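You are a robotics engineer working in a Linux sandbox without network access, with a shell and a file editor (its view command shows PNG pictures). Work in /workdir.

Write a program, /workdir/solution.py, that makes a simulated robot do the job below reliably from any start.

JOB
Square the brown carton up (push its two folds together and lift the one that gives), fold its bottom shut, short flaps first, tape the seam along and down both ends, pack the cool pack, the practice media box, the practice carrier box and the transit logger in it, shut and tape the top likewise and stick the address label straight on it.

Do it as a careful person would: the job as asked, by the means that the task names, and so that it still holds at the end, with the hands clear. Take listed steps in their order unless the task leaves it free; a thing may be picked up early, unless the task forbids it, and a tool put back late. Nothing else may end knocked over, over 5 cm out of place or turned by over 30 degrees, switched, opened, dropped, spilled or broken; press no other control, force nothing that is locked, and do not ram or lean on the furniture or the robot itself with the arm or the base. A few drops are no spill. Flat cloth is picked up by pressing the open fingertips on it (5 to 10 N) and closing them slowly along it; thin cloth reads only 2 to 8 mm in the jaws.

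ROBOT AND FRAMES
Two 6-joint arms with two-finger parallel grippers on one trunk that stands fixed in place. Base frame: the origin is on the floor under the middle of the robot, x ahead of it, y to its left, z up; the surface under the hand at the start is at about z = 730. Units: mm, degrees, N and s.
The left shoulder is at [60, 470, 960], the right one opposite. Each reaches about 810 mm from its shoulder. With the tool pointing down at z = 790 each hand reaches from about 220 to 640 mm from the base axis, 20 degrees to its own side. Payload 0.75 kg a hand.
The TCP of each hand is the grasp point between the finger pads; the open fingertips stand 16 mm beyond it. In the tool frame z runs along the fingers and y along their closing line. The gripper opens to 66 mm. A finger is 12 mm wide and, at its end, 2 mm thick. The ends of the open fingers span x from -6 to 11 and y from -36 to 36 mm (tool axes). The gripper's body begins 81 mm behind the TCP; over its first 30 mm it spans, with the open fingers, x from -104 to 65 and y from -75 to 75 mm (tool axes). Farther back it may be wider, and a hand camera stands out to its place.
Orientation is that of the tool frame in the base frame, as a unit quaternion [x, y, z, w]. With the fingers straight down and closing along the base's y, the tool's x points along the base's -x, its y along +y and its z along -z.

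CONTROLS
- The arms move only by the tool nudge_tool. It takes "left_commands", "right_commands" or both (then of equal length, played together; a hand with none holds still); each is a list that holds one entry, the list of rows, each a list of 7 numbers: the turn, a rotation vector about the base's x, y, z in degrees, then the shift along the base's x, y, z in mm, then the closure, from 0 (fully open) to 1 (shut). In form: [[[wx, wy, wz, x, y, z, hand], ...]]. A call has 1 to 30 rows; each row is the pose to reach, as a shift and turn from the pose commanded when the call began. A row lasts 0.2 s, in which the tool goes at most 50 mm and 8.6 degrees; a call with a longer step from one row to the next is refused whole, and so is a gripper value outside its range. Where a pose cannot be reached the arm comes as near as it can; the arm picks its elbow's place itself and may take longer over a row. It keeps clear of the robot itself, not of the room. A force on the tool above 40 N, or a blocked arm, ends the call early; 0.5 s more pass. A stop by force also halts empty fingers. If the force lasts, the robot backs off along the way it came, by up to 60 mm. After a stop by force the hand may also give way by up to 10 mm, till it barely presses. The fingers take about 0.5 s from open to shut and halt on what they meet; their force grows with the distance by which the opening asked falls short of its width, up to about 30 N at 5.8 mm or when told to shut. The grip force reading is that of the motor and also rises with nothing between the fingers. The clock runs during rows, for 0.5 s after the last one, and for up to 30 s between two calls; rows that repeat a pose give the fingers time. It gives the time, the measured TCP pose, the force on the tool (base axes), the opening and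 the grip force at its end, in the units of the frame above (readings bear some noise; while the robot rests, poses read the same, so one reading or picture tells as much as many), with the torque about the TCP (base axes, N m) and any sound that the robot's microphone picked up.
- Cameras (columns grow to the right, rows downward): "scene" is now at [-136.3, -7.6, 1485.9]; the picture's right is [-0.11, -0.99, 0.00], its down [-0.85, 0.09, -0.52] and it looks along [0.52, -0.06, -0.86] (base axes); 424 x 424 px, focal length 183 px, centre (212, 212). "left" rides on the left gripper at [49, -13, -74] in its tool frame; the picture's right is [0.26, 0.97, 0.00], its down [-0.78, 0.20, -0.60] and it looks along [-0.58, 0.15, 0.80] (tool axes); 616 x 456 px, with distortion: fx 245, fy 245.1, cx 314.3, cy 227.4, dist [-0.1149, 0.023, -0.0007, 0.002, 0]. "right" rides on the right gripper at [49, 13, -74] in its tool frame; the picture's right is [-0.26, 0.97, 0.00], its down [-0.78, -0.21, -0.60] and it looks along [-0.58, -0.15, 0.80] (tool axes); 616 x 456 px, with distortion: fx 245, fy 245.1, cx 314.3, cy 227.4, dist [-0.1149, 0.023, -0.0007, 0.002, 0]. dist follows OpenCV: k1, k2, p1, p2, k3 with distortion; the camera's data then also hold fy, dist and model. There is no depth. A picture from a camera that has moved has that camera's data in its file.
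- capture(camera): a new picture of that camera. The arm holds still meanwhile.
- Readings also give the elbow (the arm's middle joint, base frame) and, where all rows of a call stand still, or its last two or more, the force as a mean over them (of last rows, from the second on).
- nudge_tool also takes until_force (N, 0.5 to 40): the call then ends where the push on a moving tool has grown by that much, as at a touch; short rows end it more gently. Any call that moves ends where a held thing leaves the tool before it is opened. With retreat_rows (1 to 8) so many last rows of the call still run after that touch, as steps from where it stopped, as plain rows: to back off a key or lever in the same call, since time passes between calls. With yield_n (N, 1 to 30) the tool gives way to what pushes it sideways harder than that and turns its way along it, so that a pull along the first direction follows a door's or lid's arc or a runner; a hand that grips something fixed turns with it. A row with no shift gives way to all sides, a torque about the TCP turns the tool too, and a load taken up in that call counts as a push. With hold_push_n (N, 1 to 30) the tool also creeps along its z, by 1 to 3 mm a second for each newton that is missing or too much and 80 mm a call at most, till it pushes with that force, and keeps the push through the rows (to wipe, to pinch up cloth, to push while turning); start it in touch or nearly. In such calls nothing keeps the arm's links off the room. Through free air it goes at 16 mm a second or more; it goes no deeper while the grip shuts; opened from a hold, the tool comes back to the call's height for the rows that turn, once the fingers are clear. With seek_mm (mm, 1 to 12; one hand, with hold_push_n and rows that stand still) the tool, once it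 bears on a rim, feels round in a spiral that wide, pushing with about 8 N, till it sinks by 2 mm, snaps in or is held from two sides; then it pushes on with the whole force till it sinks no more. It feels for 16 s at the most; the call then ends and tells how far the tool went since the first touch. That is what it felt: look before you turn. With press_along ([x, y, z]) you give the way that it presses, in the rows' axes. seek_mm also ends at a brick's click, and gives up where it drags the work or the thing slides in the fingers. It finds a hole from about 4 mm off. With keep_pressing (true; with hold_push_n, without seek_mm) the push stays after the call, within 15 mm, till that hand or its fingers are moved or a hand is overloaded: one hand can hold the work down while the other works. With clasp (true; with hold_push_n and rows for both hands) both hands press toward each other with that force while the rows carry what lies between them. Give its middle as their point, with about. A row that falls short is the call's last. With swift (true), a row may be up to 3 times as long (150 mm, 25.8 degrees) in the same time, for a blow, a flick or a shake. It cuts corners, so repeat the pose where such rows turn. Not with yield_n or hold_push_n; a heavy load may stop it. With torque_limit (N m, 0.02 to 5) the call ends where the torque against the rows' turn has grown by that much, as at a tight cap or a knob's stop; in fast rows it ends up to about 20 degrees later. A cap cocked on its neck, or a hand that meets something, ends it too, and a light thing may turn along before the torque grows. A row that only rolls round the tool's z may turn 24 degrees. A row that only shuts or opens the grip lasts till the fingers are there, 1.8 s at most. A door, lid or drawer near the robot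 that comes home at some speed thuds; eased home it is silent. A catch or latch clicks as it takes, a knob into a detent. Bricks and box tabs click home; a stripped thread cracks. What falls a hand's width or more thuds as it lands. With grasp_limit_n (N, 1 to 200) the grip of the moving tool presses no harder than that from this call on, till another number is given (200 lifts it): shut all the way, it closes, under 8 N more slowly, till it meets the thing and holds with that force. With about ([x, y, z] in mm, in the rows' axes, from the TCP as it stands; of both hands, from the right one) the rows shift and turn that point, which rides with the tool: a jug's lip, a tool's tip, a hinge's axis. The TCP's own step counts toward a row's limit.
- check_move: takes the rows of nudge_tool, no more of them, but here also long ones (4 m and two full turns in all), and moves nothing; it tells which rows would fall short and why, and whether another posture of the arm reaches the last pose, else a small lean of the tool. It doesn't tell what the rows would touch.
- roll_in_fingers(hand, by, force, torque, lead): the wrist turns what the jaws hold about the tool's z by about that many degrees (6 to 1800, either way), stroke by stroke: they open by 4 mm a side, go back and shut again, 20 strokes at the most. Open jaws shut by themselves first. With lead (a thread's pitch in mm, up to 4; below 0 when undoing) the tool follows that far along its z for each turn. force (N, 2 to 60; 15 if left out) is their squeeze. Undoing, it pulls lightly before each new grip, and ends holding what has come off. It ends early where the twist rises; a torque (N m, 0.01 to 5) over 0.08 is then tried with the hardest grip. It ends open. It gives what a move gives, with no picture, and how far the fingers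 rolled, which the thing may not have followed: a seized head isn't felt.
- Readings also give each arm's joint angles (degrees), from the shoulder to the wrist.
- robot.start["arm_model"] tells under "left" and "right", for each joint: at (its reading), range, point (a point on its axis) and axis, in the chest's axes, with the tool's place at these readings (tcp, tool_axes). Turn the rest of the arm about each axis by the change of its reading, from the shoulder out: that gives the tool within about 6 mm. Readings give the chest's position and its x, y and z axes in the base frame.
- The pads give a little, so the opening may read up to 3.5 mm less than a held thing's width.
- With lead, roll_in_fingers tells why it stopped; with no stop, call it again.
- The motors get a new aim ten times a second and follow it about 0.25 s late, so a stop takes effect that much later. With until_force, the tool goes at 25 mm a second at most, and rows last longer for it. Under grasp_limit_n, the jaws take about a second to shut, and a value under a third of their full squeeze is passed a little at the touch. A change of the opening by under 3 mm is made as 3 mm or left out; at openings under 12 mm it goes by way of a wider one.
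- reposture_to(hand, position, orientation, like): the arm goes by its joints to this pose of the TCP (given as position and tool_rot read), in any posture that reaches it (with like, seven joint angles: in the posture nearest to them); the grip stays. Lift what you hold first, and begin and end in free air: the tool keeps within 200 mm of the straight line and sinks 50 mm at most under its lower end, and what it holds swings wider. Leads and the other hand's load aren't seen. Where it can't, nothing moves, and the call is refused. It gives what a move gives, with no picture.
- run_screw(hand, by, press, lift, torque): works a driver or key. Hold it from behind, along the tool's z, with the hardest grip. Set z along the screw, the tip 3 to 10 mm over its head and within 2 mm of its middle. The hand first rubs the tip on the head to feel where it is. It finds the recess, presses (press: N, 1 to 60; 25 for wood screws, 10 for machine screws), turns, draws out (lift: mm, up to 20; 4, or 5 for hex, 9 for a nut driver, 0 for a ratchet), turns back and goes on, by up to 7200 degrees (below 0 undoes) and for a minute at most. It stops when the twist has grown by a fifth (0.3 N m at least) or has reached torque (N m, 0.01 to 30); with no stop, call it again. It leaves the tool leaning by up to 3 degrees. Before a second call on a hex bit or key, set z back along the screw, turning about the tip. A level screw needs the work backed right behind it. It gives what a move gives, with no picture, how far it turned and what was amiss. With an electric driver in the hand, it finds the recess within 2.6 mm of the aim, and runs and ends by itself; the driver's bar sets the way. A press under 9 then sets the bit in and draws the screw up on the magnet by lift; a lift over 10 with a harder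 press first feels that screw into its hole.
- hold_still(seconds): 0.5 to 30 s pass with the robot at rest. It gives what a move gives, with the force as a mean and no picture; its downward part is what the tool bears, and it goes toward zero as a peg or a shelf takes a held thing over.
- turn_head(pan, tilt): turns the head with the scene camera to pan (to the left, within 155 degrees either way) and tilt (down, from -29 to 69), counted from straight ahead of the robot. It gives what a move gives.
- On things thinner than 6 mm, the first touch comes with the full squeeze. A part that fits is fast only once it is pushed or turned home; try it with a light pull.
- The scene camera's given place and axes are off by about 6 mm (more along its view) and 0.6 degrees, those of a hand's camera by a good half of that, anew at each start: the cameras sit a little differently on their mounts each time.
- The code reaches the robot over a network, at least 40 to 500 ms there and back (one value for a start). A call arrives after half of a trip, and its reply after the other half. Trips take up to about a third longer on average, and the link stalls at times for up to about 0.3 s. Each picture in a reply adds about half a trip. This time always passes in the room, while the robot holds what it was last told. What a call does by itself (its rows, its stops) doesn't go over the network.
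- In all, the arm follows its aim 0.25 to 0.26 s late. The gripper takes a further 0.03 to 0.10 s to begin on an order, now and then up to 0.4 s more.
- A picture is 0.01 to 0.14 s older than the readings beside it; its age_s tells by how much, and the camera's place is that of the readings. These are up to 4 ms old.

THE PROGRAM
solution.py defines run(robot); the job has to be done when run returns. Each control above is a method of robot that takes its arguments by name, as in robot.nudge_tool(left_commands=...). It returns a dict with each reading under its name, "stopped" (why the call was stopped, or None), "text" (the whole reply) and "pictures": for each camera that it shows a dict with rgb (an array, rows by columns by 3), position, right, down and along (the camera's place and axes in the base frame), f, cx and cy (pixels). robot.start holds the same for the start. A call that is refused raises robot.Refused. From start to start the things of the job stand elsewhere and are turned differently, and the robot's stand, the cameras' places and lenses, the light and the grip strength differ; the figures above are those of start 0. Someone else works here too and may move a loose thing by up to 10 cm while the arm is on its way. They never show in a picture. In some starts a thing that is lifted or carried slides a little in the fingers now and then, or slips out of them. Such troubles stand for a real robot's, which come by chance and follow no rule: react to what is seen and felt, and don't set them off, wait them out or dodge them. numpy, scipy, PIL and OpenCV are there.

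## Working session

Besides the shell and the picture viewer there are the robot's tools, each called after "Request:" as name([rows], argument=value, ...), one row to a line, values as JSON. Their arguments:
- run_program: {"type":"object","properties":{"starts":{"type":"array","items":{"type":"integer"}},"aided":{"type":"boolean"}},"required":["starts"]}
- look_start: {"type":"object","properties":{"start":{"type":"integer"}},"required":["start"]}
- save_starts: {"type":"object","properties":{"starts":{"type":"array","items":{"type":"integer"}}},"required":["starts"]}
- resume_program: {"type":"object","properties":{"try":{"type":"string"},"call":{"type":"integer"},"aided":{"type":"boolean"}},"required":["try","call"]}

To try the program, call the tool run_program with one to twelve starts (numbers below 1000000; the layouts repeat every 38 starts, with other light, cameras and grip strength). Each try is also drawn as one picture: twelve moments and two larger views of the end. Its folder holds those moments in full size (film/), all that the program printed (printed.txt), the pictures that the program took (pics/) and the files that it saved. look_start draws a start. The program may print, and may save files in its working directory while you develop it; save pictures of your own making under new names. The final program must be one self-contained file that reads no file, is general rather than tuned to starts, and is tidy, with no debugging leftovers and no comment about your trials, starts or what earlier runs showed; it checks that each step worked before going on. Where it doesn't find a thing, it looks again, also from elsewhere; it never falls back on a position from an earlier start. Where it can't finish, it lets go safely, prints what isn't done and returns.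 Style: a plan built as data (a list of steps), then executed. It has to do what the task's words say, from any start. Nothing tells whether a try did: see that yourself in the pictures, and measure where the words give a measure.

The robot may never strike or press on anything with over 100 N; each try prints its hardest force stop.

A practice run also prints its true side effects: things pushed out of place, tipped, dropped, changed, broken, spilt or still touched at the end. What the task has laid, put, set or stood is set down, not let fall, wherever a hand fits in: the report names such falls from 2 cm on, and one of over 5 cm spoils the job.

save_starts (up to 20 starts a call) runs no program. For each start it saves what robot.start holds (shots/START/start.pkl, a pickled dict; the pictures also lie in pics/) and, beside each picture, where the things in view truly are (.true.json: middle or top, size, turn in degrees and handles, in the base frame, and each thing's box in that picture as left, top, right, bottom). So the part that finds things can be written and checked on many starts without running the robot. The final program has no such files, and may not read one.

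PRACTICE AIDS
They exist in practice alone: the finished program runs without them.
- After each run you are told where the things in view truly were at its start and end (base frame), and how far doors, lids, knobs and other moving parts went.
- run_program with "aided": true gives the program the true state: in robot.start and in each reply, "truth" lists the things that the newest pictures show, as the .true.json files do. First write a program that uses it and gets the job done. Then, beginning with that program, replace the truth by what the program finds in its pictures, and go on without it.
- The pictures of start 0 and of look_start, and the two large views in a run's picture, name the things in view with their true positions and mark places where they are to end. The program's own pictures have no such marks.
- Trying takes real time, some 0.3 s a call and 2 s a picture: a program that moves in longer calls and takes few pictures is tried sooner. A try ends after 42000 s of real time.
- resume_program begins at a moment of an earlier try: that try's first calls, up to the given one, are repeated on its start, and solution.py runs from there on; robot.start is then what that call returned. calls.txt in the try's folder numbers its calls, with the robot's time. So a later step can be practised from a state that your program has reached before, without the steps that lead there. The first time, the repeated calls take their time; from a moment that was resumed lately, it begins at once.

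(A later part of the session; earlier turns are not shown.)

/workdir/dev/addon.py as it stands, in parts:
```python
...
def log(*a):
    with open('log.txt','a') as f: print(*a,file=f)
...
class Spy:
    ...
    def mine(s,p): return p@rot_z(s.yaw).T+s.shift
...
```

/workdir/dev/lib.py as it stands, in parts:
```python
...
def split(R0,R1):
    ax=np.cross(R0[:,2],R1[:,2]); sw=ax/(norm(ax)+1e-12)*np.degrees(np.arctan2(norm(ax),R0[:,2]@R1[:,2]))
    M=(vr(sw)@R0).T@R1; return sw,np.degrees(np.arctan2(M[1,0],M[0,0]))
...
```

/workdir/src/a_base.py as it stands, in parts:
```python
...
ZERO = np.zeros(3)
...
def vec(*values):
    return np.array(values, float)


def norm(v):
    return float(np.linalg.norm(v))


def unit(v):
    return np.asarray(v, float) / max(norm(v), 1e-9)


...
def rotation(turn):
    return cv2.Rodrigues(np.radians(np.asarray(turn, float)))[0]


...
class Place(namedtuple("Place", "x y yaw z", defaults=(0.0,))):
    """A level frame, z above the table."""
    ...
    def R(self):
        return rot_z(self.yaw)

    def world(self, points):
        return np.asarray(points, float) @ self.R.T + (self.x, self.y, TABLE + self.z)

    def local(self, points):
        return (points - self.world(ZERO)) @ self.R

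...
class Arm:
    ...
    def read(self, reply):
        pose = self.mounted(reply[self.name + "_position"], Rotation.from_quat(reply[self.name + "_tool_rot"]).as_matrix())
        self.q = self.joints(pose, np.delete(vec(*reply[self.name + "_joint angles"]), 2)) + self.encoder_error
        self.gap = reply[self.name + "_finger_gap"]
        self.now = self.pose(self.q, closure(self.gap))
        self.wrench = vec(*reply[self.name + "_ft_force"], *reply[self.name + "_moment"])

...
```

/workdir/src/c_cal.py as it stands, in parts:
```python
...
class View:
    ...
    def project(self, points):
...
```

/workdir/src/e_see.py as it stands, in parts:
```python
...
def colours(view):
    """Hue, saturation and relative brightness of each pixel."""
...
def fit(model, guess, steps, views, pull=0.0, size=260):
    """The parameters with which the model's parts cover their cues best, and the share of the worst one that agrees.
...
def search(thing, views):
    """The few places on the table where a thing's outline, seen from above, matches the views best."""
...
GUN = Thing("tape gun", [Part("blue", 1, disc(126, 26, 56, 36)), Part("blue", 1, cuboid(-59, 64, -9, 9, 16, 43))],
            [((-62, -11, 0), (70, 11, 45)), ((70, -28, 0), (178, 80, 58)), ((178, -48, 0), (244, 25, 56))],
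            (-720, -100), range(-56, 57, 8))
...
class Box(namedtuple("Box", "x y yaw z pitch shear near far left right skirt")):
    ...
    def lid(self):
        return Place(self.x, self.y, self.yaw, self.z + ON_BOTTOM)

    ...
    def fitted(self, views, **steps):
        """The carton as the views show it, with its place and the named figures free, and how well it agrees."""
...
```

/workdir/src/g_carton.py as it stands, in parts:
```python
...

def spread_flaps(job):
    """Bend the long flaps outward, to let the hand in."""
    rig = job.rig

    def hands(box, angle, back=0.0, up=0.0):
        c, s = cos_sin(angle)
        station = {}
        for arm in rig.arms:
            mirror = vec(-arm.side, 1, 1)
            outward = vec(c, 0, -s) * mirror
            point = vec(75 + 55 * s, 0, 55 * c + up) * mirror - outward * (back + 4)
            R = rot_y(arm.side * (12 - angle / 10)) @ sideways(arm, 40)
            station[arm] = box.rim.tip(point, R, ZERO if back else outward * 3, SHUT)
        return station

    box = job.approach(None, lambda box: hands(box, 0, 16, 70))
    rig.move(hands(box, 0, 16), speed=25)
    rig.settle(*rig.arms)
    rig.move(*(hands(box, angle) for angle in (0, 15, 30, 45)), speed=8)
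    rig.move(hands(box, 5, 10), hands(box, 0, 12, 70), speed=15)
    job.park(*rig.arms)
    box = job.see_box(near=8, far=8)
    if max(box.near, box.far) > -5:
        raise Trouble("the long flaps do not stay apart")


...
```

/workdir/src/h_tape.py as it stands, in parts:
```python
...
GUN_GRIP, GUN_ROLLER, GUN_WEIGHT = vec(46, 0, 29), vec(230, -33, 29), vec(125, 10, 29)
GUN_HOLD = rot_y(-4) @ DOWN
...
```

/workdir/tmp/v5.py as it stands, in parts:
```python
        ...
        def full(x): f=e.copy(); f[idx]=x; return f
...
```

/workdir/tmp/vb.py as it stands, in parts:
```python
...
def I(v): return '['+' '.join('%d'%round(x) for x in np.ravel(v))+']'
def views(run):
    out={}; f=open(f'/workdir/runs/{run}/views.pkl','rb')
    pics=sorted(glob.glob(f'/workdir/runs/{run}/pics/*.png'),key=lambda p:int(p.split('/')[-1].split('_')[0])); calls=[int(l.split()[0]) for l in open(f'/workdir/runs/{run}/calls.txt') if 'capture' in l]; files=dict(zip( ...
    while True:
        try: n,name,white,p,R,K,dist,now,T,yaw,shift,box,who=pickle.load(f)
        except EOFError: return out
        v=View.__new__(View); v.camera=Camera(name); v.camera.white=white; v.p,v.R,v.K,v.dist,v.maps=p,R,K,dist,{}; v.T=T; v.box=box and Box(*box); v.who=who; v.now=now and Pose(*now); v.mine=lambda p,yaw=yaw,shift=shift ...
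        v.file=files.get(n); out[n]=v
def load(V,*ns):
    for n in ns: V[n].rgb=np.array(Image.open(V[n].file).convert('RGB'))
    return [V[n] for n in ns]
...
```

```bash
cd /workdir && cat > dev/lg.sh <<'E'
#!/bin/bash
# lg.sh run from-pattern nlines [width] [nth match]
n=$(grep -nE "$2" /workdir/runs/$1/log.txt | sed -n "${5:-1}p" | cut -d: -f1)
tail -n +$n /workdir/runs/$1/log.txt | head -n $3 | python3 -c "
import sys,re
last={}
for l in sys.stdin:
    l=re.sub(r'b\[[^]]*\]','',l.rstrip()); l=re.sub(r' p-?90 r-?0','',l); l=re.sub(r'^(\d+) \d+ (\w) (\w{1,4})\w*:\d*(\d\d\d) ',r'\1\2 \4 ',l)
    l=re.sub(r' (126|52|53)\]',']',l); l=re.sub(r' [bflr]b90','',l); l=l.replace('rip, ','r').replace('roller','ro'); l=re.sub(r' held\[[^]]*\]','',l) if 'ro[' in l else l
    for h,p in (('l',r' l\[[^]]*\]e\[[^]]*\](g\d+)?(F\[[^]]*\])?'),('r',r' r\[[^]]*\]e\[[^]]*\](g\d+)?(F\[[^]]*\])?'),('T',r' T\[.*')):
        m=re.search(p,l)
        if m:
            k=[int(x) for x in re.findall(r'-?\d+',m.group(0).split('F')[0])]; o=last.get(h,[])
            if len(o)==len(k) and max(abs(a-b) for a,b in zip(o,k))<=1: l=l.replace(m.group(0),'')
            else: last[h]=k
    l=re.sub(' +',' ',l)[:${4:-200}]
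    if len(l.split())>2: print(l)
"
E
dev/lg.sh 090_start6 "t fold_far" 20; echo; dev/lg.sh 090_start3 "roller" 120
```

```text
172t 352 l[-73 120 114]e[1 0 -1] r[68 -120 108]e[0 0 -2]
 box [367 -13 6] s-2 [-2 1 53] 0.98 T[366 -13 7] s-2 lb53 rb53
176m 353 l[-75 85]e[0 1 -2] r[69 -84 49]e[1 0 -1] 
178m 354 l[-75 83 26]e[-1 -1 0] r[60 -86 23]e[1 0 1] T[366 -13 7] s-2 lb55 rb53
180m 356 l[-73 87 -11]e[1 3 -3] r[59 -86 -11]e[0 0 -3] T[368 -12 7] s-2 lb108 rb109
182m 357 r[32 -67 21]e[-2 2 2] T[368 -12 7] s-2 bb43 lb108 rb99
184m 358 l[30 26 67]e[0 1 0] T[367 -12 8] s-3 bb43 lb83 rb99
186m 359 l[14 25 48]e[0 0 -2] 
188s 360 l[15 25 50]e[1 0 0] r[30 -66 21]e[-3 2 2]
189m 361 l[1 25 39]e[5 0 8] r[29 -65 21]e[-5 3 2] T[365 -12 8] s-3 bb47 lb84 rb99
191m 362 l[-12 23 37]e[-8 -2 6] r[11 -120 43]e[-2 2 -1] T[352 -76 11 136] p90 r-5 s-3 bb39 lb82 rb88
193m 363 l[0 32 -1]e[9 7 -4] r[8 -134 50]e[-5 3 -2] T[346 -95 15 140] p90 r-8 s-3 bb37 lb82 rb88
195m 364 l[6 45 91]e[1 0 1] r[10 -137 51]e[-3 0 -1] T[349 -96 16 142] p86 r-6 s-3 bb35 lb81 rb88
197t 323 l[-3 187 44]e[-3 2 0] r[0 -185 45]e[0 0 1]
 box [337 -93 10] s-2 [1 23 88 112] 0.99 T[340 -94 10] s-3 bb24 lb77 rb88
 box [337 -93 10] s-2 [-1 96 72 113] 0.99
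201t 381 l[20 28 63]e[1 -2 6]g0 r[-108 -31 95]e[1 -1 0]g0
 box [338 -93 8] s-2 [-2 96 72 113] 0.99 T[336 -93 9] s-3 bb24 lb77 rb88
205m 382 l[18 29 10]e[-1 -1 1]g0 r[-102 -30 54]e[1 0 -1]g0 T[338 -92 9] s-3 bb22 lb77 rb88

223m 456 l[386 -55 180]e[0 -1 1]F[-1 2 23] r[404 -417 75]e[4 1 2]g22 ro[85 -338 -88]
224m 457 r[402 -417 216]e[1 1 3]g22 ro[84 -336]
226t 486 l[-4 67 3]e[-1 -1 1]F[0 1 22] r[13 -186 236]e[-1 0 6]g22 ro[2 -144 61]
 gun [-1.1 1.3 4.6 4.2 -0.2] [-2 1 -9] T[-1 1 0 1 0]
 box [410 -120 17] s-2 [90 90 90 90] 0.99 T[410 -119 17] s-2 fb89
231m 490 l[-4 69 3]e[-1 -1 1] r[6 -182 131]e[0 0 4]g22 ro[2 -139 -50]
235s 491 ro[1 -140 -51]
236m 492 r[6 -157 132]e[-1 9 6]g22 ro[1 -120 -50]
238m 493 r[4 -154 183]e[-3 13 6]g22 rrip ro[-3 -115 2]
240m 494 r[4 -139 211]e[-2 1 4]g22 ro[0 -97 31]
 gun [ 2.2 0. 2.6 4.7 -0.2] [1 -1 -13] T[-1 1 -1 1 1]
243m 496 r[1 -143 215]e[-2 0 5]g22 ro[0 -100 31] T[410 -119 17] s-2 fb89
247s 497 r[4 -144 210]e[1 0 0]g22 ro[1 -101 26]
248m 498 r[6 -148 199]e[3 -4 2]g22 rip ro[6 -105 15] T[410 -119 17] s-2
250m 499 r[5 -41 203]e[2 0 2]g22 rrrip ro[4 -27 14]
252m 503 l[0 70 44]e[0 0 -3] r[4 -40 203]e[1 2 2]g22 ro[3 -25 14]
254m 504 l[61 92 39]e[1 0 2]g0 ro[3 -25 14]
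256s 505 l[59 91 37]e[-1 -1 0]g0 ro[3 -25 14]
257m 506 l[58 91 4]e[-2 -1 3]g0F[-3 4 24] ro[2 -25 14]
 box [408 -121 15] s-2 [90 90 90 90] 0.99
263m 508 l[57 93 4]e[-2 -1 3]g0F[-4 4 24] r[0 181 185]e[-3 4 -3]g22 rrrip ro[-4 105 12]
266m 509 r[1 270 137]e[-2 1 2]g22 snap ro[-1 141 0] T[409 -120 17] s-2 bt2
 gun [-0.8 0. 2.6 2.2 -0.2] [-1 -1 -5] T[-1 0 0 -1 0]
269m 511 r[10 268 132]e[-1 2 1]g22 ro[-1 138 -2] T[409 -120 17] s-2 bt2
273s 512 r[12 266 129]e[0 0 -2]g22 ro[1 135 -3]
274m 513 r[13 254 128]e[2 -2 -3]g22 ro[0 125 -7]
276m 514 r[14 250 79]e[3 -6 1]g22 rip ro[2 123 -57]
279m 515 r[10 186 131]e[-2 3 7]g23 ro[2 131 -48] T[409 -120 17] s-2
282m 516 r[11 -188 244]e[0 0 2]g22 snap ro[0 -146 62]
284m 517 l[58 91 47]e[-2 -1 -5]g0 ro[0 -146 62]
287t 463 r[-82 -285 7]e[3 0 0]g22 ro[96 -335 18]
288m 998 r[-81 -286 -149]e[4 -1 1]g22 ro[96 -337 -135]
291s 999 r[-83 -285 -150]e[2 0 0]g22 ro[95 -336 -139]
292m 000 r[-83 -285 -163]e[2 0 1]g22 ro[95 -336 -151]
294m 003 r[-88 -284 -167]e[-3 1 -3]g38 
296m 004 r[-86 -283 -91]e[-1 2 -2]g38 
298t 323 l[-1 185 44]e[-1 0 0] r[-2 -184 43]e[-2 1 0]
== 5 turn the carton over call 302 clock 458 10:52:14
303t 249 l[6 185 24]e[-1 1 -2] r[-7 -184 23]e[-2 1 -3]g0
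 box [405 -121 16] s-2 [90 90 90 90] 0.98
307m 249 l[4 140 -72]e[-1 1 2] r[-5 -138 -73]e[0 2 1]g0 
 box [405 -116 18] s-2 [90 90 90 90] 0.98
312s 249 l[9 134 -74]e[0 -1 0] r[-12 -144 -75]e[0 0 -1]g0
313m 252 l[3 113 -72]e[-2 -2 2] r[-4 -116 -76]e[1 -2 -1]g0 T[411 -117 18] s-2
315m 253 l[19 192 -22]e[-3 -1 -2] r[-49 -27 -21]e[0 -2 -1]g0 T[371 -43 2 179] p90 r-1 s-2
318m 254 l[13 194 16]e[1 -2 -1] r[-40 -28 16]e[-1 0 -1]g0 T[360 -43 4 172] p-91 r-1 s-2 lb89 rb89
320m 255 l[13 194 -96]e[1 -2 -1] r[-39 -28 -95]e[0 0 0]g0 T[361 -43 4 61] p-91 r-1 s-2 lb89 rb89
322m 256 l[16 192 -103]e[3 -4 9] r[-37 -29 -106]e[3 -2 6]g0 T[363 -43 4] s-2 lb89 rb89
324m 257 l[29 263 49]e[1 -1 -1] r[-60 -96 49]e[-1 -1 0]g0 
 box [357 -45 3] s2 [0 0 0 0] 0.99
== 6 spread the top flaps call 329 clock 498 10:53:56
331t 279 l[-54 -2]e[1 -2 1]g0 r[56 -2 128]e[1 -2 3]g0
 box [362 -42 4] s2 [0 0 0 0] 0.98
335m 280 l[-55 0 55]e[0 0 0]g0 r[55 -1 56]e[0 -1 1]g0 T[363 -43 3] s-2
337m 282 l[-100 1 47]e[11 1 5]g0 r[106 6 45]e[-5 6 4]g0 T[362 -39 7] s-2 lb89 bt-28 ft-37
339m 283 l[-60 0 122]e[-1 0 -3]g0 r[60 -1 124]e[1 -1 -1]g0 T[361 -38 7] s-2 bt-11 ft-16
341t 284 l[21 407 147]e[1 1 -1] r[-38 -430 147]e[-2 -1 0]
 box [360 -35 7] s2 [-6 -11 0 0] 0.98 T[361 -38 7] s-2 lb89 rb89 bt-11 ft-16
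== 7 pack the cool pack call 345 clock 524 10:54:45
346t 977 l[523 393 82]e[-1 -2 -1] r[353 -475 250]e[-2 -1 0]
 find cool pack [516 396 0] T[516 396 -181 12 0]
349m 977 l[530 395 39]e[1 -1 -1]
 find cool pack [516 396 0]
352m 977 l[531 395 9]e[1 0 1]
 find cool pack [516 396 0]
355m 979 l[532 395 7]e[2 0 -1]g54
356m 985 l[530 396 80]e[0 0 -3]g54
357t 062 l[-2 32 132]e[-2 -1 5]g54 r[-59 -436 147]e[-2 -1 0]
 box [361 -35 7] s2 [-12 -15 0 0] 0.66 T[361 -38 7] s-2 lb89 bt-11 ft-16
!! the carton does not stand as it should
361m 550 l[-4 32 133]e[-2 0 0]g54 r[-59 -436 147]e[0 -1 0]
362m 551 l[-1 37 163]e[1 0 -2]g54 r[-60 -423 176]e[-1 1 0]
363m 552 l[3 62 163]e[2 0 -2]g54 r[-61 -450 176]e[1 -2 -1]
365t 463 l[221 409 -32]e[1 1 -1]g54
366m 998 l[221 409 -82]e[1 1 -1]g54 T[361 -38 7] s-2 lb89 ft-16 held[516 397 -180 26 1]
369s 999 l[219 408 -83]e[-1 1 -2]g54
370m 000 l[222 408 -91]e[2 1 4]g54 T[361 -38 7] s-2 lb89 ft-16 held[516 397 -181 16 0]
372m 003 l[223 408 -92]e[3 0 4] T[361 -38 7] s-2 lb89 ft-16
374m 004 l[220 409 -19]e[0 1 1] 
376t 555 l[42 399 150]e[0 2 2] r[-56 -436 144]e[1 -1 -3]
```

```bash
cd /workdir && cat > tmp/g2.py <<'E'
exec(open('/workdir/tmp/vb.py').read())
out=[]
for run in sys.argv[2:]:
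    V=views(run); ns=[n for n,v in V.items() if v.who[0]=='look_at_ends' and v.box.near>85]; k=int(sys.argv[1]); ns=ns[3*k:3*k+3]
    vs=load(V,*ns); c=vs[0].project(vs[0].box.lid.world(ZERO)[None])[0].astype(int)
    s=cv2.resize(vs[0].rgb[c[1]-50:c[1]+50,c[0]-55:c[0]+55],(330,300),interpolation=cv2.INTER_CUBIC)
    out.append(np.hstack([vs[1].rgb[::-1,::-1][20:320,120:480],s,vs[2].rgb[::-1,::-1][20:320,120:480]]))
Image.fromarray(np.vstack(out)).save('tmp/m.png')
E
python3 tmp/g2.py 0 090_start3 090_start14; dev/lg.sh 090_start14 "rip" 26 | grep -E "rip|snap|gun"
```

```text
255m 493 l[-4 71 5]e[1 0 3]F[0 2 24] r[-1 -157 178]e[-1 9 5]g22 rrip ro[-1 -120 0] T[410 -117 17] s-2
 gun [-4.5 1.6 5.2 6.9 0. ] [-6 2 -17] T[-1 1 -1 3 0]
265m 498 r[1 -147 196]e[2 -5 8]g22 rip ro[7 -101 21]
267m 499 r[1 -44 201]e[2 -3 8]g22 rrip ro[7 -28 20]
280m 508 l[63 93 7]e[-1 -1 5]g0F[-2 5 26] r[0 176 183]e[1 0 2]g22 snap ro[4 100 18] T[410 -117 17] s-2 bt2
 gun [-6.4 1.3 3.2 0.1 -0.3] [-7 0 3] T[-3 -1 -1 -2 0]
290m 514 r[23 245 68]e[5 -6 -6]g23 rip ro[2 120 -61]
296m 516 r[20 -186 233]e[1 0 -3]g22 snap ro[0 -147 57] T[411 -118 17] s-2 bt2
```

View /workdir/tmp/m.png

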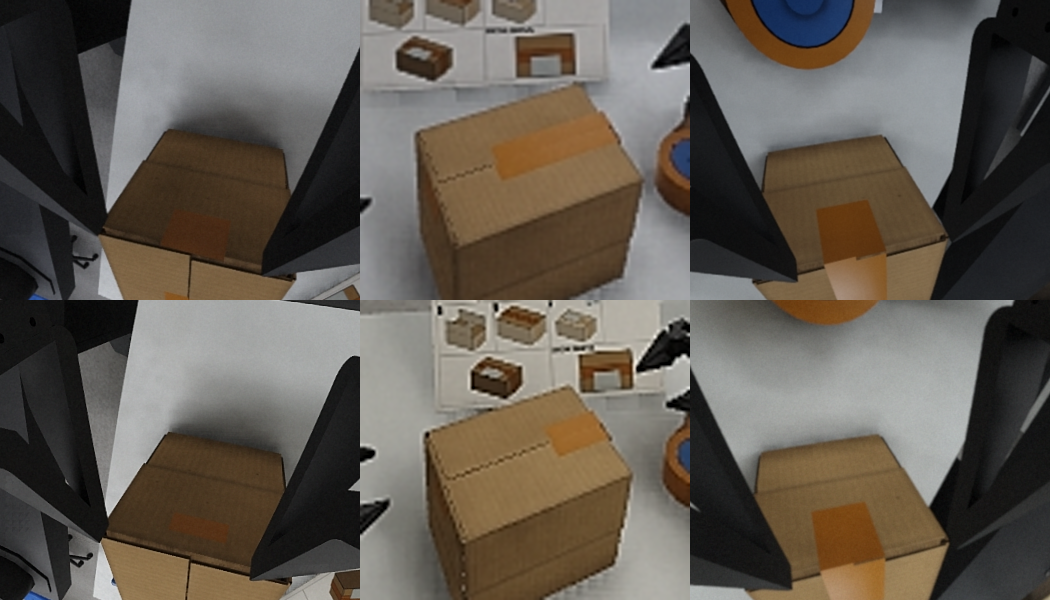

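```bash
cd /workdir && cat > tmp/g1.py <<'E'
exec(open('/workdir/tmp/vb.py').read())
for run in ('088_start3','088_start14','089_start3','090_start3','090_start14'):
    V=views(run); row=[]
    for n,v in V.items():
        if v.who[0]=='measure':
            load(V,n)
            def it(P,s): return ((P-GUN_GRIP)@rotation((0,*s[3:])).T+s[:3])
            def model(*slip): return [p._replace(faces=it(p.faces,(-1,0,0,*slip))@GUN_HOLD@v.now.R.T+v.now.p) for p in GUN.parts[:1]]
            s,a=fit(model,np.zeros(2),(3,3),[v],pull=1,size=400)
            t=v.T.get('blue tape gun')
            o,c=(GUN_HOLD@v.now.R.T@(v.mine(vec(*p))-v.now.p) for p in (t['handles'][0],t['centre'])); w=np.degrees(np.cross(unit((93,17.5,0)),unit(c-o))); T=vec(*(o+rotation(w)@vec(46,0,0)),*w[1:])
            row.append('%.2f%s%s'%(a,I(s),I(it(GUN_ROLLER,(-1,0,0,*s))-it(GUN_ROLLER,T))))
    print(run,*row)
E
python3 tmp/g1.py; cat > tmp/g3.py <<'E'
exec(open('/workdir/tmp/vb.py').read())
for run in sys.argv[2:]:
    V=views(run); ns=[n for n,v in V.items() if v.who[0]=='look_at_ends' and v.box.near>85]; k=int(sys.argv[1]); ns=ns[3*k:3*k+3]
    vs=load(V,*ns); box=vs[0].box.fitted(vs)[0]
    def prof(v,pts):
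        h,s,l=colours(v); out=[]
        for y,z in pts:
            def at(xs):
                px=v.project(box.lid.world([(x,y,z) for x in xs])).round().astype(int).clip(0,423); return np.median(h[px[:,1],px[:,0]]),np.median(s[px[:,1],px[:,0]])
            a,b=at((-14,-9,9,14)),at((-42,-35,35,42)); out.append('%d/%d,%d'%(a[1]*100,b[1]*100,a[0]-b[0]))
        print(v.camera.name,*out)
    prof(vs[0],[(y,0) for y in range(-100,101,20)])
    for v,s in zip(vs[1:],(1,-1)): prof(v,[(s*113.5,z) for z in range(-70,0,10)]+[(s*y,0) for y in (105,90,70,50,30)])
E
python3 tmp/g3.py 0 090_start3 090_start14
```

```text
088_start3 0.92[1 0][2 4 -3] 0.81[5 1][0 1 -5] 0.92[1 0][1 4 -3] 0.85[4 0][0 0 -4] 0.84[4 0][-2 -2 -6] 0.96[-12 6][0 6 4]
088_start14 0.86[0 1][4 6 0] 0.81[0 1][2 4 -3] 0.54[6 8][1 25 -6] 0.87[1 -1][5 1 -3] 0.00[0 23][10 71 84]
089_start3 0.91[1 1][2 3 -3] 0.89[1 1][1 3 -3] 0.84[2 1][-1 0 -4] 0.94[1 0][-2 3 -4]
090_start3 0.91[1 1][1 4 -3] 0.87[1 1][0 2 -1] 0.86[2 1][0 -2 -3] 0.93[0 0][0 0 -3]
090_start14 0.85[1 0][3 3 -3] 0.75[5 1][0 3 -5] 0.71[5 2][0 2 -4] 0.94[-1 -1][2 0 -4]
scene 29/18,-2 29/19,-3 30/19,-3 31/20,-3 33/19,-3 36/20,-2 38/19,-2 22/19,0 20/20,0 20/20,0 20/20,0
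left 25/24,0 24/24,0 25/25,-1 27/25,0 37/25,-7 37/25,-7 37/24,-7 26/23,0 20/20,0 20/20,0 20/20,0 38/20,-2
right 22/22,0 45/22,-3 49/22,-4 49/22,-4 49/23,-4 48/22,-4 47/21,-4 28/18,-3 24/19,-4 20/19,-5 19/20,-6 19/19,-5
scene 33/19,-3 34/19,-3 35/19,-2 26/19,-2 19/19,0 18/20,0 20/19,0 19/19,0 19/20,0 19/19,0 20/20,0
left 24/24,0 25/25,0 24/25,0 25/25,0 38/25,-5 38/25,-5 25/24,0 25/27,0 20/20,0 19/20,0 19/19,0 19/20,0
right 22/22,0 30/23,-2 47/22,-4 48/23,-5 48/23,-5 47/23,-5 47/22,-5 28/21,-3 25/18,-3 23/18,-4 22/18,-4 21/18,-1
```

```bash
cd /workdir; grep -E "roller" runs/077_start3/printed.txt | tail -22 | cut -c1-130; python3 - <<'E'
exec(open('/workdir/tmp/vb.py').read())
V=views('090_start3'); ims=[]
for n,v in V.items():
    t=v.T.get('blue tape gun')
    if v.camera.name=='right' and t and v.who[0] in('survey','spread_flaps','look_at_ends'):
        P=Place(*v.mine(t['handles'][0])[:2],t['yaw']); d=P.local(v.p)
        if abs(d[1])<60 and d[2]>200: best=n,P
n,P=best; v,=load(V,n); print(n,P.local(v.p))
xs,ys=np.meshgrid(np.arange(30,270,.25),np.arange(100,-70,-.25))
px=v.project(P.world(np.column_stack([xs.ravel(),ys.ravel(),np.full(xs.size,55)]))).reshape(*xs.shape,2).astype(np.float32)
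im=cv2.remap(v.rgb,px,None,cv2.INTER_CUBIC); im=(255*(im/255.)**.6).astype(np.uint8)
for x in range(50,270,50): cv2.line(im,((x-30)*4,0),((x-30)*4,12),(255,0,0)); cv2.putText(im,str(x),((x-30)*4,24),0,.4,(255,0,0))
for y in range(-50,100,25): cv2.line(im,(948,(100-y)*4),(960,(100-y)*4),(255,0,0)); cv2.putText(im,str(y),(920,(100-y)*4),0,.4,(255,0,0))
Image.fromarray(im).save('tmp/m.png')
E
```

```text
grip roller [ 590.5 -417.9  758.7] slip [1.4 2.2 0.1] f [-5. -0.  2.] m [-0.19, -0.29, -0.05] gap 21.8  []
lift roller [ 582.7 -415.4  820.5] slip [ 1.7  3.4 -1.8] f [  1.   0. -10.] m [-0.17, 0.08, 0.06] gap 21.6  []
air roller [   5. -186.   32.] hd 5 f [ 7.  2. -5.] [-2. -4. -8.] [-0.  1. -0.] 
pre roller [  -0. -141.  -55.] hd 3 f [ 1. -1. -2.] [-2. -3. -8.] [-0.  2. -0.] 
press roller [  -5. -113.  -55.] hd 3 f [-4. -9. -4.] [ 0.  9. -9.] [-0.  2.  3.] 
mid roller [  -5. -111.  -34.] hd 3 f [  2.  -4. -11.] [ 1. 12. -8.] [-0.  2.  4.] 
up roller [  -6. -109.  -11.] hd 3 f [  2.  -2. -10.] [ 1. 14. -9.] [-0.  2.  5.] 
over roller [   2. -102.   22.] hd 2 f [ 2.  2. -8.] [  0.  -1. -10.] [-0.  3.  1.] 
down roller [ -2. -92.  16.] hd 4 f [ 1. -2.  2.] [-0. -3. -8.] [-0.  2.  0.] 
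half roller [ -0. -23.  16.] hd -5 f [-2. -5.  5.] [-0. -2. -7.] [-0.  2.  0.] 
end roller [  2. 108.  14.] hd -31 f [-1. -9.  2.] [-1. -1. -2.] [-0.  2.  1.] 
round roller [ -9. 138.   2.] hd -49 f [ -3. -15.  -4.] [-2. -1.  0.] [-0.  2.  0.] 
wall roller [ 10. 110. -13.] hd -51 f [ 6. 23. -5.] [ -7. -27.   2.] [-0.  1. -8.] 
low roller [  8. 110. -51.] hd -50 f [-3. -3.  1.] [ -7. -27.  -1.] [-0.  2. -8.] 
-41 roller [  3. 113. -60.] hd -44 f [ 4. 20. -4.] [ -7. -29.  -5.] [-1.  3. -8.] 
-34 roller [  2. 119. -58.] hd -37 f [ 2. 20. -3.] [ -8. -30.  -5.] [-1.  3. -9.] 
-27 roller [  2. 120. -53.] hd -30 f [ 3. 18.  1.] [ -8. -31.  -3.] [-0.  3. -9.] 
away roller [   2. -191.   65.] hd 5 f [ 7.  3. -2.] 
344 [-37.1 -39.6 352.3]
```

View /workdir/tmp/m.png

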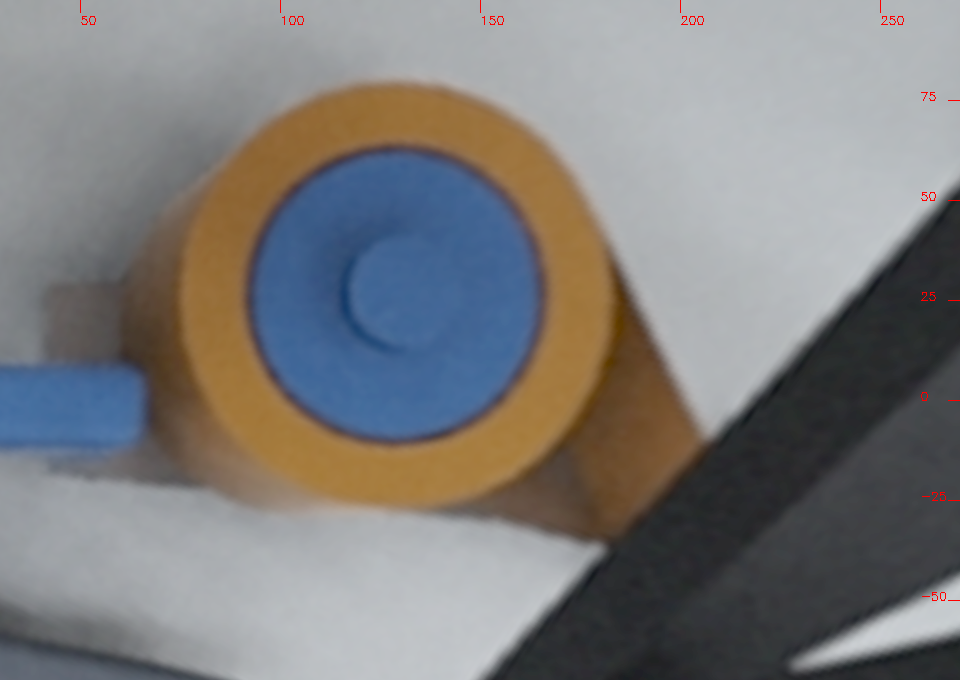

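```bash
cd /workdir && cat > tmp/g4.py <<'E'
exec(open('/workdir/tmp/vb.py').read())
C=[]
for run in ('090_start3','090_start6','090_start14'):
    V=views(run); P=None
    for n,v in V.items():
        t=v.T.get('blue tape gun')
        if v.camera.name=='right' and t and t['centre'][2]<762 and n>40:
            P=Place(*v.mine(t['handles'][0])[:2],t['yaw']); d=P.local(v.p)-(220,-15,55); px=v.project(P.world([(220,-15,55)]))[0]
            if 60<px[0]<560 and 40<px[1]<420: C.append((d[2]/norm(d)**2,run,n,P,v,d))
C.sort(key=lambda c:-c[0]); ims=[]; seen=[]
for _,run,n,P,v,d in C:
    if any(norm(d-e)<50 for e in seen): continue
    v.rgb=np.array(Image.open(v.file).convert('RGB'))
    xs,ys=np.meshgrid(np.arange(165,265,.3),np.arange(40,-60,-.3))
    px=v.project(P.world(np.column_stack([xs.ravel(),ys.ravel(),np.full(xs.size,55)]))).reshape(*xs.shape,2).astype(np.float32)
    im=cv2.remap(v.rgb,px,None,cv2.INTER_CUBIC)
    if (im.max(2)<50).mean()>.25: continue
    im=(255*(im/255.)**.6).astype(np.uint8); seen.append(d); print(run,n,d)
    for x,y,r in ((230,-33,12),(217,-8,1)): cv2.circle(im,(int((x-165)/.3),int((40-y)/.3)),int(r/.3),(255,0,0))
    ims.append(im)
    if len(ims)==3: break
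Image.fromarray(np.hstack(ims)).save('tmp/m.png')
E
python3 tmp/g4.py
```

```text
090_start14 231 [-218.3   29.9  137. ]
090_start14 234 [-216.9   28.7   84.3]
```

View /workdir/tmp/m.png

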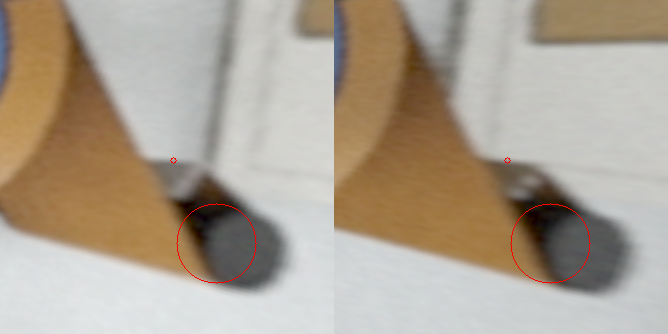

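```bash
cd /workdir
sed -n '/^def run/,$p' runs/061_start3/solution.py | cut -c1-220; cut -c1-170 runs/061_start3/printed.txt | head -30
```

```text
def run(robot):
    b=Bot(robot); R=b.R['right']; p=b.p['right']
    def see(tag):
        b.cap('left'); t=b.truth.get('address label'); R=b.R['right']
        print(tag,tz(b,'right'),b.f['right'].round(),b.gap['right'],t and (t['centre'],t['yaw'],t['tilt'],t['size'],t['foot_top_z'],R.T@(V(*t['centre'])-tz(b,'right'))),(b.o['stopped'] or '')[:50]); return t
    b.g['right']=1; P=V(400,-130,900); b.go(right=[(p+Z*50,),(P,)],v=15)
    for eye in (P+V(-90,110,0),P+V(60,170,40),P+V(0,90,130)):
        b.go(left=aim('left',eye,P+V(40,30,-20),np.cross(Z,P-eye))); see('l')
    d=V(*cs(60),0); b.go(left=aim('left',P+V(-90,110,0),P+V(40,30,-20),np.cross(Z,V(90,-110,0))))
    for roll in (-25,25): b.go(right=(P,R@Rz(roll))); see(roll)
    b.go(right=(P,frame(d,x=R[:,0]))); see('level')
l [ 406.6 -122.3  895.7] [-4. -4.  2.] 0.0 ([435.0, -106.0, 874.0], -89.0, 52, [76.0, 114.0, 0.0], [823.0, 925.0], array([-16.3, -10.1,  34.3])) 
l [ 406.7 -122.2  895.4] [-4. -3.  3.] 0.0 ([435.0, -106.0, 874.0], -89.0, 52, [76.0, 114.0, 0.0], [822.0, 925.0], array([-16.2,  -9.9,  34.1])) 
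LIMIT left -8.0 [ 61.4  64.1  11.2 -18.9 112.1 -42.6]
TEXT ['left hand out of reach, approached as far as the arm can: row 3 (row 3: the arm is stretched; short by 9.0 mm and 6.0 degrees)']
l [ 406.7 -122.2  895.4] [-4. -4.  2.] 0.0 ([435.0, -106.0, 874.0], -89.0, 52, [76.0, 114.0, 0.0], [822.0, 925.0], array([-16.2,  -9.9,  34.1])) 
LIMIT left -8.0 [ 66.7  39.5  76.1 -48.7  35.6  52.4]
TEXT ["left hand out of reach, approached as far as the arm can: row 7 (row 7: the arm can't take that pose from this posture; short by 6.0 mm and 5.0 degrees)"]
-25 [ 409.  -121.9  897. ] [-1. -0.  3.] 0.0 ([441.0, -105.0, 883.0], -87.0, 43, [76.0, 114.0, 0.0], [836.0, 929.0], array([-15.9, -10.3,  33.9])) 
25 [ 405.6 -121.4  892.9] [-2. -1. -0.] 0.0 ([430.0, -105.0, 865.0], -94.0, 62, [76.0, 114.0, 0.0], [813.0, 917.0], array([-18.4,  -9.5,  34.8])) 
level [ 407.6 -119.3  900.3] [-1. -1.  3.] 0.0 ([438.0, -100.0, 886.0], -90.0, 46, [76.0, 114.0, 0.0], [841.0, 930.0], array([-16.3, -13.4,  32.4])) 
```

View /workdir/runs/061_start3/film.png

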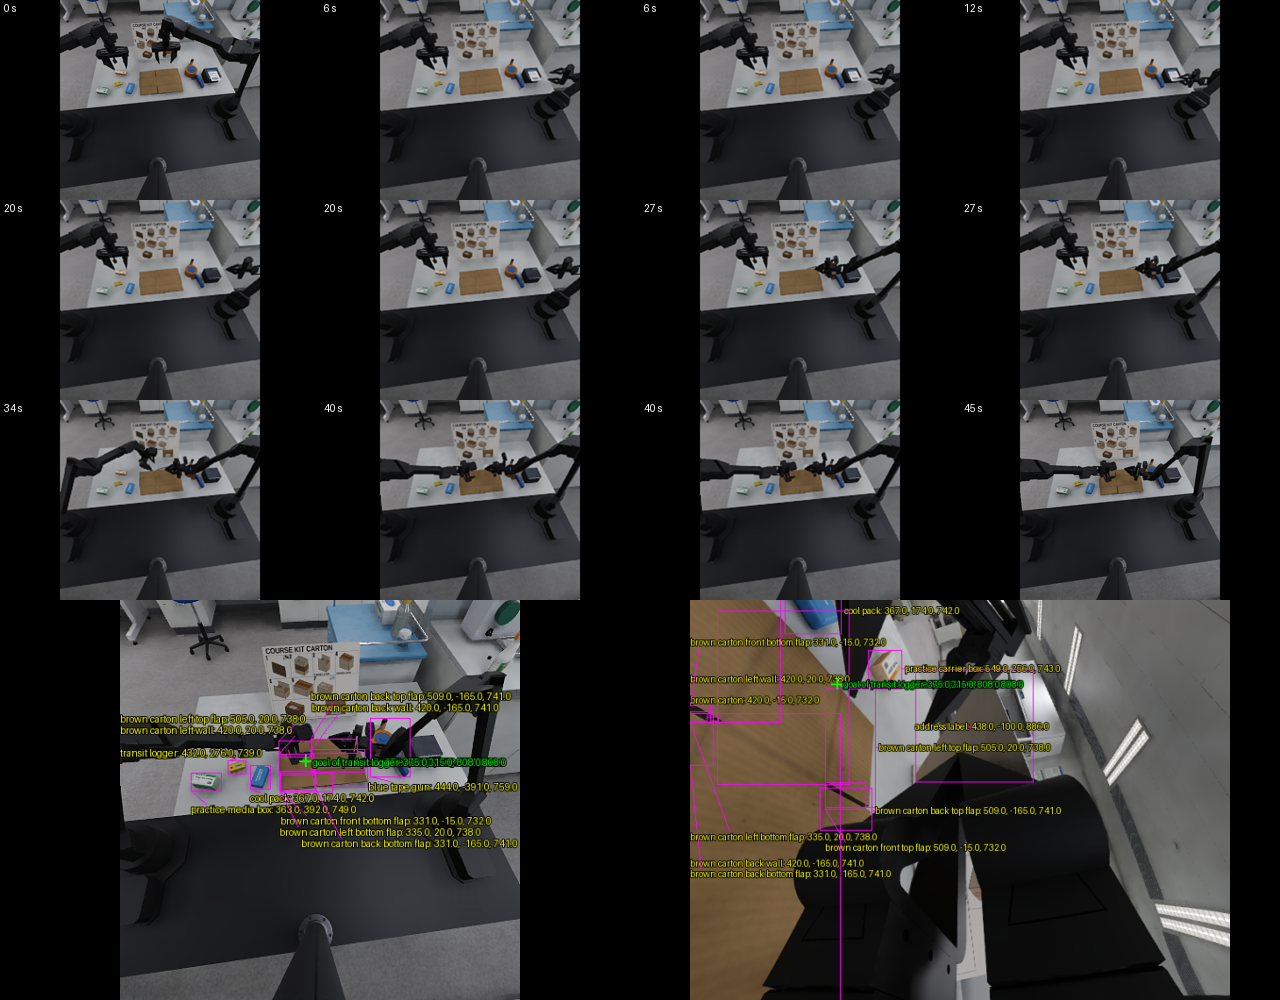

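```bash
cd /workdir && sed -n '/^def run/,$p' runs/060_start3/solution.py | cut -c1-240; cut -c1-190 runs/060_start3/printed.txt | head -24; python3 - <<'E'
import glob,json,numpy as np
for s in range(20):
    T={}
    for f in sorted(glob.glob(f'/workdir/shots/{s}/pics/*.true.json')):
        for t in json.load(open(f))['things']: T.setdefault(t['name'],t)
    l=T['address label']; g=T.get('blue tape gun')
    print(s,[int(x) for x in l['centre'][:2]],int(l['yaw']+90),g and ([int(x) for x in g['handles'][0][:2]],int(g['yaw'])),end=' | ')
E
```

```text
def run(robot):
    b=Bot(robot)
    def see(tag):
        b.cap('right'); t=b.truth.get('address label'); R=b.R['right']
        print(tag,tz(b,'right'),b.f['right'].round(),b.gap['right'],t and (t['centre'],t['yaw'],t['tilt'],R.T@(V(*t['centre'])-tz(b,'right'))),(b.o['stopped'] or '')[:50]); return t
    b.go(right=(V(330,-600,950),Rz(0)@DOWN))
    for y in (-560,-600,-640,-680,-720,-760):
        rows=[[0,0,0,0,y+600,-130,0],[0,0,0,-200,y+600,-130,0]]
        t=robot.check_move(right_commands=[rows])['text']; print(y,t[t.find('row'):][:110].replace('\n',' '))
    t=dict(centre=(375,-535,806),yaw=-90)
    for pit in (20,35,50):
        L=V(*t['centre'][:2],806); Q=Rz(t['yaw']+90); d=Q@V(*cs(60),0)
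        z=d*cs(pit)[0]-Z*cs(pit)[1]; R=frame(z,x=np.cross(d,Z)*-1); T=L+Q@V(-57+13,-38+17,0)
        p=tip(T,R)[0]; print(ik('right',p,R))
        if pit==20: b.jump('right',p-d*50+Z*60,R)
        b.go(right=[(p-d*45+Z*30,R,.5),(p-d*40,R,.5)]); b.settle('right'); see('pre')
        b.go(right=(p,R,.5),v=4); b.settle('right'); see('at')
        b.go(right=(p+Z*4,R,1),hold=4); see('shut')
        b.go(right=(p+Z*110,R,1),v=6); see('up')
        b.go(right=(p+Z*110*cs(pit)[1],R,1),v=6); Rf=frame(d-Z*.15,x=R[:,0]); b.go(right=tip(T+Z*14,Rf,1),v=4,w=2); b.settle('right'); see('down')
        b.go(right=tip(T+Z*14,Rf,.8),hold=2); b.go(right=tip(T+Z*14-d*50,Rf,.8),v=5); t=see('free') or t
        if abs(t['centre'][2]-806)>3: return
-560 row 2 (row 2: the arm would meet the robot's body; short by 69.0 mm and 0.0 degrees; no clear posture reaches 
-600 row 2 (row 2: the arm would meet the robot's body; short by 61.0 mm and 0.0 degrees; no clear posture reaches 
-640 row 2 (row 2: the arm would meet the robot's body; short by 61.0 mm and 0.0 degrees; no clear posture reaches 
-680 row is in reach
-720 row is in reach
-760 row is in reach
[-57.   36.2 127.1  58.8  78.2 -74.8]
pre [ 311.1 -590.4  805.1] [-1.  3.  2.] 33.1 ([375.0, -535.0, 806.0], -90.0, 0, array([-27.8,  28.3,  74.7])) 
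at [ 331.7 -556.1  805.9] [ 2. -2. -7.] 33.1 ([375.0, -535.0, 806.0], -90.0, 0, array([-27.1,  13.6,  37.4])) 
shut [ 330.5 -555.1  810.5] [ 0. -2. -6.] 0.0 ([374.0, -535.0, 805.0], -91.0, 1, array([-27.6,   8.2,  38.7])) 
up [ 330.5 -555.8  916.2] [-0.  0. -4.] 0.0 ([367.0, -539.0, 895.0], -89.0, 52, array([-23.4,  -8.7,  37.9])) 
down [ 331.1 -556.2  820.4] [-2.  3.  4.] 0.0 ([374.0, -536.0, 813.0], -90.0, 16, array([-26.9,  -1.5,  39.7])) 
free [ 307.2 -599.2  820.9] [-0.  4.  4.] 13.0 ([349.0, -576.0, 809.0], -84.0, 9, array([-24.4,  -6.2,  42.3])) 
[-59.1  29.1 122.3  44.3  73.8 -65.9]
pre [ 291.5 -637.2  805. ] [-1.  2.  2.] 33.1 ([323.0, -611.0, 794.0], -71.0, 18, array([-18.1,  11.9,  36.5])) 
at [ 307.2 -601.6  805. ] [ 3. -5. -6.] 33.1 ([339.0, -576.0, 803.0], -73.0, 31, array([-18.7,  19.1,  31. ])) 
shut [ 308.  -601.8  807.8] [ 2. -2. -5.] 0.0 ([341.0, -572.0, 806.0], -75.0, 34, array([-18. ,  21.8,  34.4])) 
up [ 307.8 -602.   913.6] [ 0. -1. -4.] 0.0 ([338.0, -585.0, 884.0], -64.0, 62, array([-20.9,  -8.4,  39.6])) 
down [ 308.  -601.6  821.2] [-1.  4.  4.] 0.0 ([345.0, -571.0, 813.0], -75.0, 14, array([-21.1,  -1.8,  43.9])) 
free [ 288.4 -647.5  819.4] [-2.  4.  4.] 13.0 ([325.0, -617.0, 807.0], -72.0, 6, array([-20.8,  -6.4,  44.2])) 
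[-57.6  25.9 114.8  28.2  72.3 -62.3]
pre [ 280.3 -688.3  803.2] [ 2. -3. -2.] 33.1 ([302.0, -682.0, 758.0], -61.0, 51, array([-20.3, -20.9,  41.3])) 
at [ 290.3 -649.7  805.8] [ 3. -6. -4.] 33.1 ([315.0, -648.0, 761.0], -75.0, 54, array([-24. , -23.6,  38.6])) 
shut [ 290.4 -650.5  809.5] [ 2. -2. -5.] 0.0 ([324.0, -631.0, 778.0], -53.0, 57, array([-28.7,  -0.3,  41. ])) 
0 [343, -519] 28 None | 1 [384, -530] 7 ([344, -377], 20) | 2 [409, -614] -13 ([351, -446], -7) | 3 [375, -535] 0 ([355, -424], 10) | 4 [398, -625] 34 ([361, -451], 0) | 5 [340, -515] 19 ([348, -356], 3) | 6 [289, -543] -6 ([349, -396], 8) | 7 [382, -541] -1 ([368, -396], 2) | 8 [268, -507] -20 ([343, -355], 1) | 9 [419, -577] -24 ([395, -420], 24) | 10 [311, -577] 3 ([357, -390], 2) | 11 [375, -485] 0 ([355, -374], 10) | 12 [348, -574] -1 None | 13 [325, -485] 0 ([305, -374], 10) | 14 [426, -641] 36 ([348, -450], 10) | 15 [375, -535] 0 ([355, -424], 10) | 16 [325, -585] 0 ([305, -474], 10) | 17 [357, -603] 3 ([399, -449], 5) | 18 [411, -482] -8 ([358, -327], -6) | 19 [340, -570] 2 ([337, -410], 14) | 
```

```bash
cd /workdir && ls runs/061_start3/pics/*.png runs/060_start3/pics/*.png | tr '\n' ' ' | sed 's/runs.//g; s/_start3.pics//g'; python3 - <<'E'
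import glob,json,numpy as np,cv2
from PIL import Image
fs=sorted(glob.glob('/workdir/runs/061_start3/pics/*left.png'))[-6:]
a=[np.array(Image.open(f).convert('RGB'))[60:400,130:490] for f in (fs[0],fs[1],fs[2],fs[5])]
fs=sorted(glob.glob('/workdir/runs/060_start3/pics/*right.png'))[1:5]
b=[cv2.resize(np.array(Image.open(f).convert('RGB')),(360,266),interpolation=cv2.INTER_AREA) for f in fs]
im=np.vstack([np.hstack(a),np.hstack(b)])
Image.fromarray((255*(im/255.)**.7).astype(np.uint8)).save('/workdir/tmp/m.png')
E
```

```text
ls: cannot access 'runs/061_start3/pics/*.png': No such file or directory
ls: cannot access 'runs/060_start3/pics/*.png': No such file or directory
Traceback (most recent call last):
  File "<stdin>", line 4, in <module>
IndexError: list index out of range
```

View /workdir/tmp/m.png

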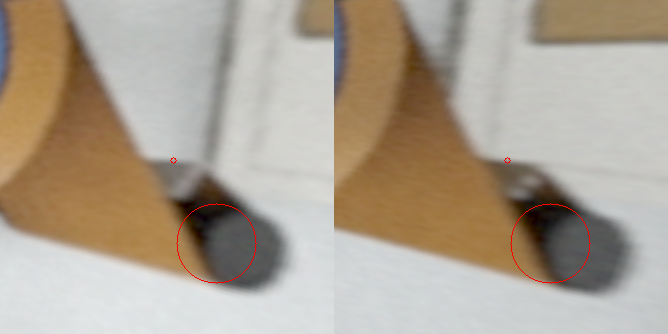

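```bash
cd /workdir && ls runs/061_start3 runs/061_start3/* runs/060_start3/* | tr '\n' ' ' | cut -c1-600; df -h . | tail -1; python3 - <<'E'
from PIL import Image
im=Image.open('/workdir/runs/060_start3/film.png').convert('RGB'); im2=Image.open('/workdir/runs/059_start3/film.png').convert('RGB')
o=Image.new('RGB',(1280,400)); o.paste(im.crop((640,600,1280,1000)),(0,0)); o.paste(im2.crop((640,600,1280,1000)),(640,0)); o.save('/workdir/tmp/m.png')
E
```

```text
runs/060_start3/calls.txt runs/060_start3/film.png runs/060_start3/printed.txt runs/060_start3/solution.py runs/061_start3/calls.txt runs/061_start3/film.png runs/061_start3/printed.txt runs/061_start3/solution.py  runs/061_start3: calls.txt film.png printed.txt solution.py 
/dev/vda        252G  2.5G   79G   4% /
```

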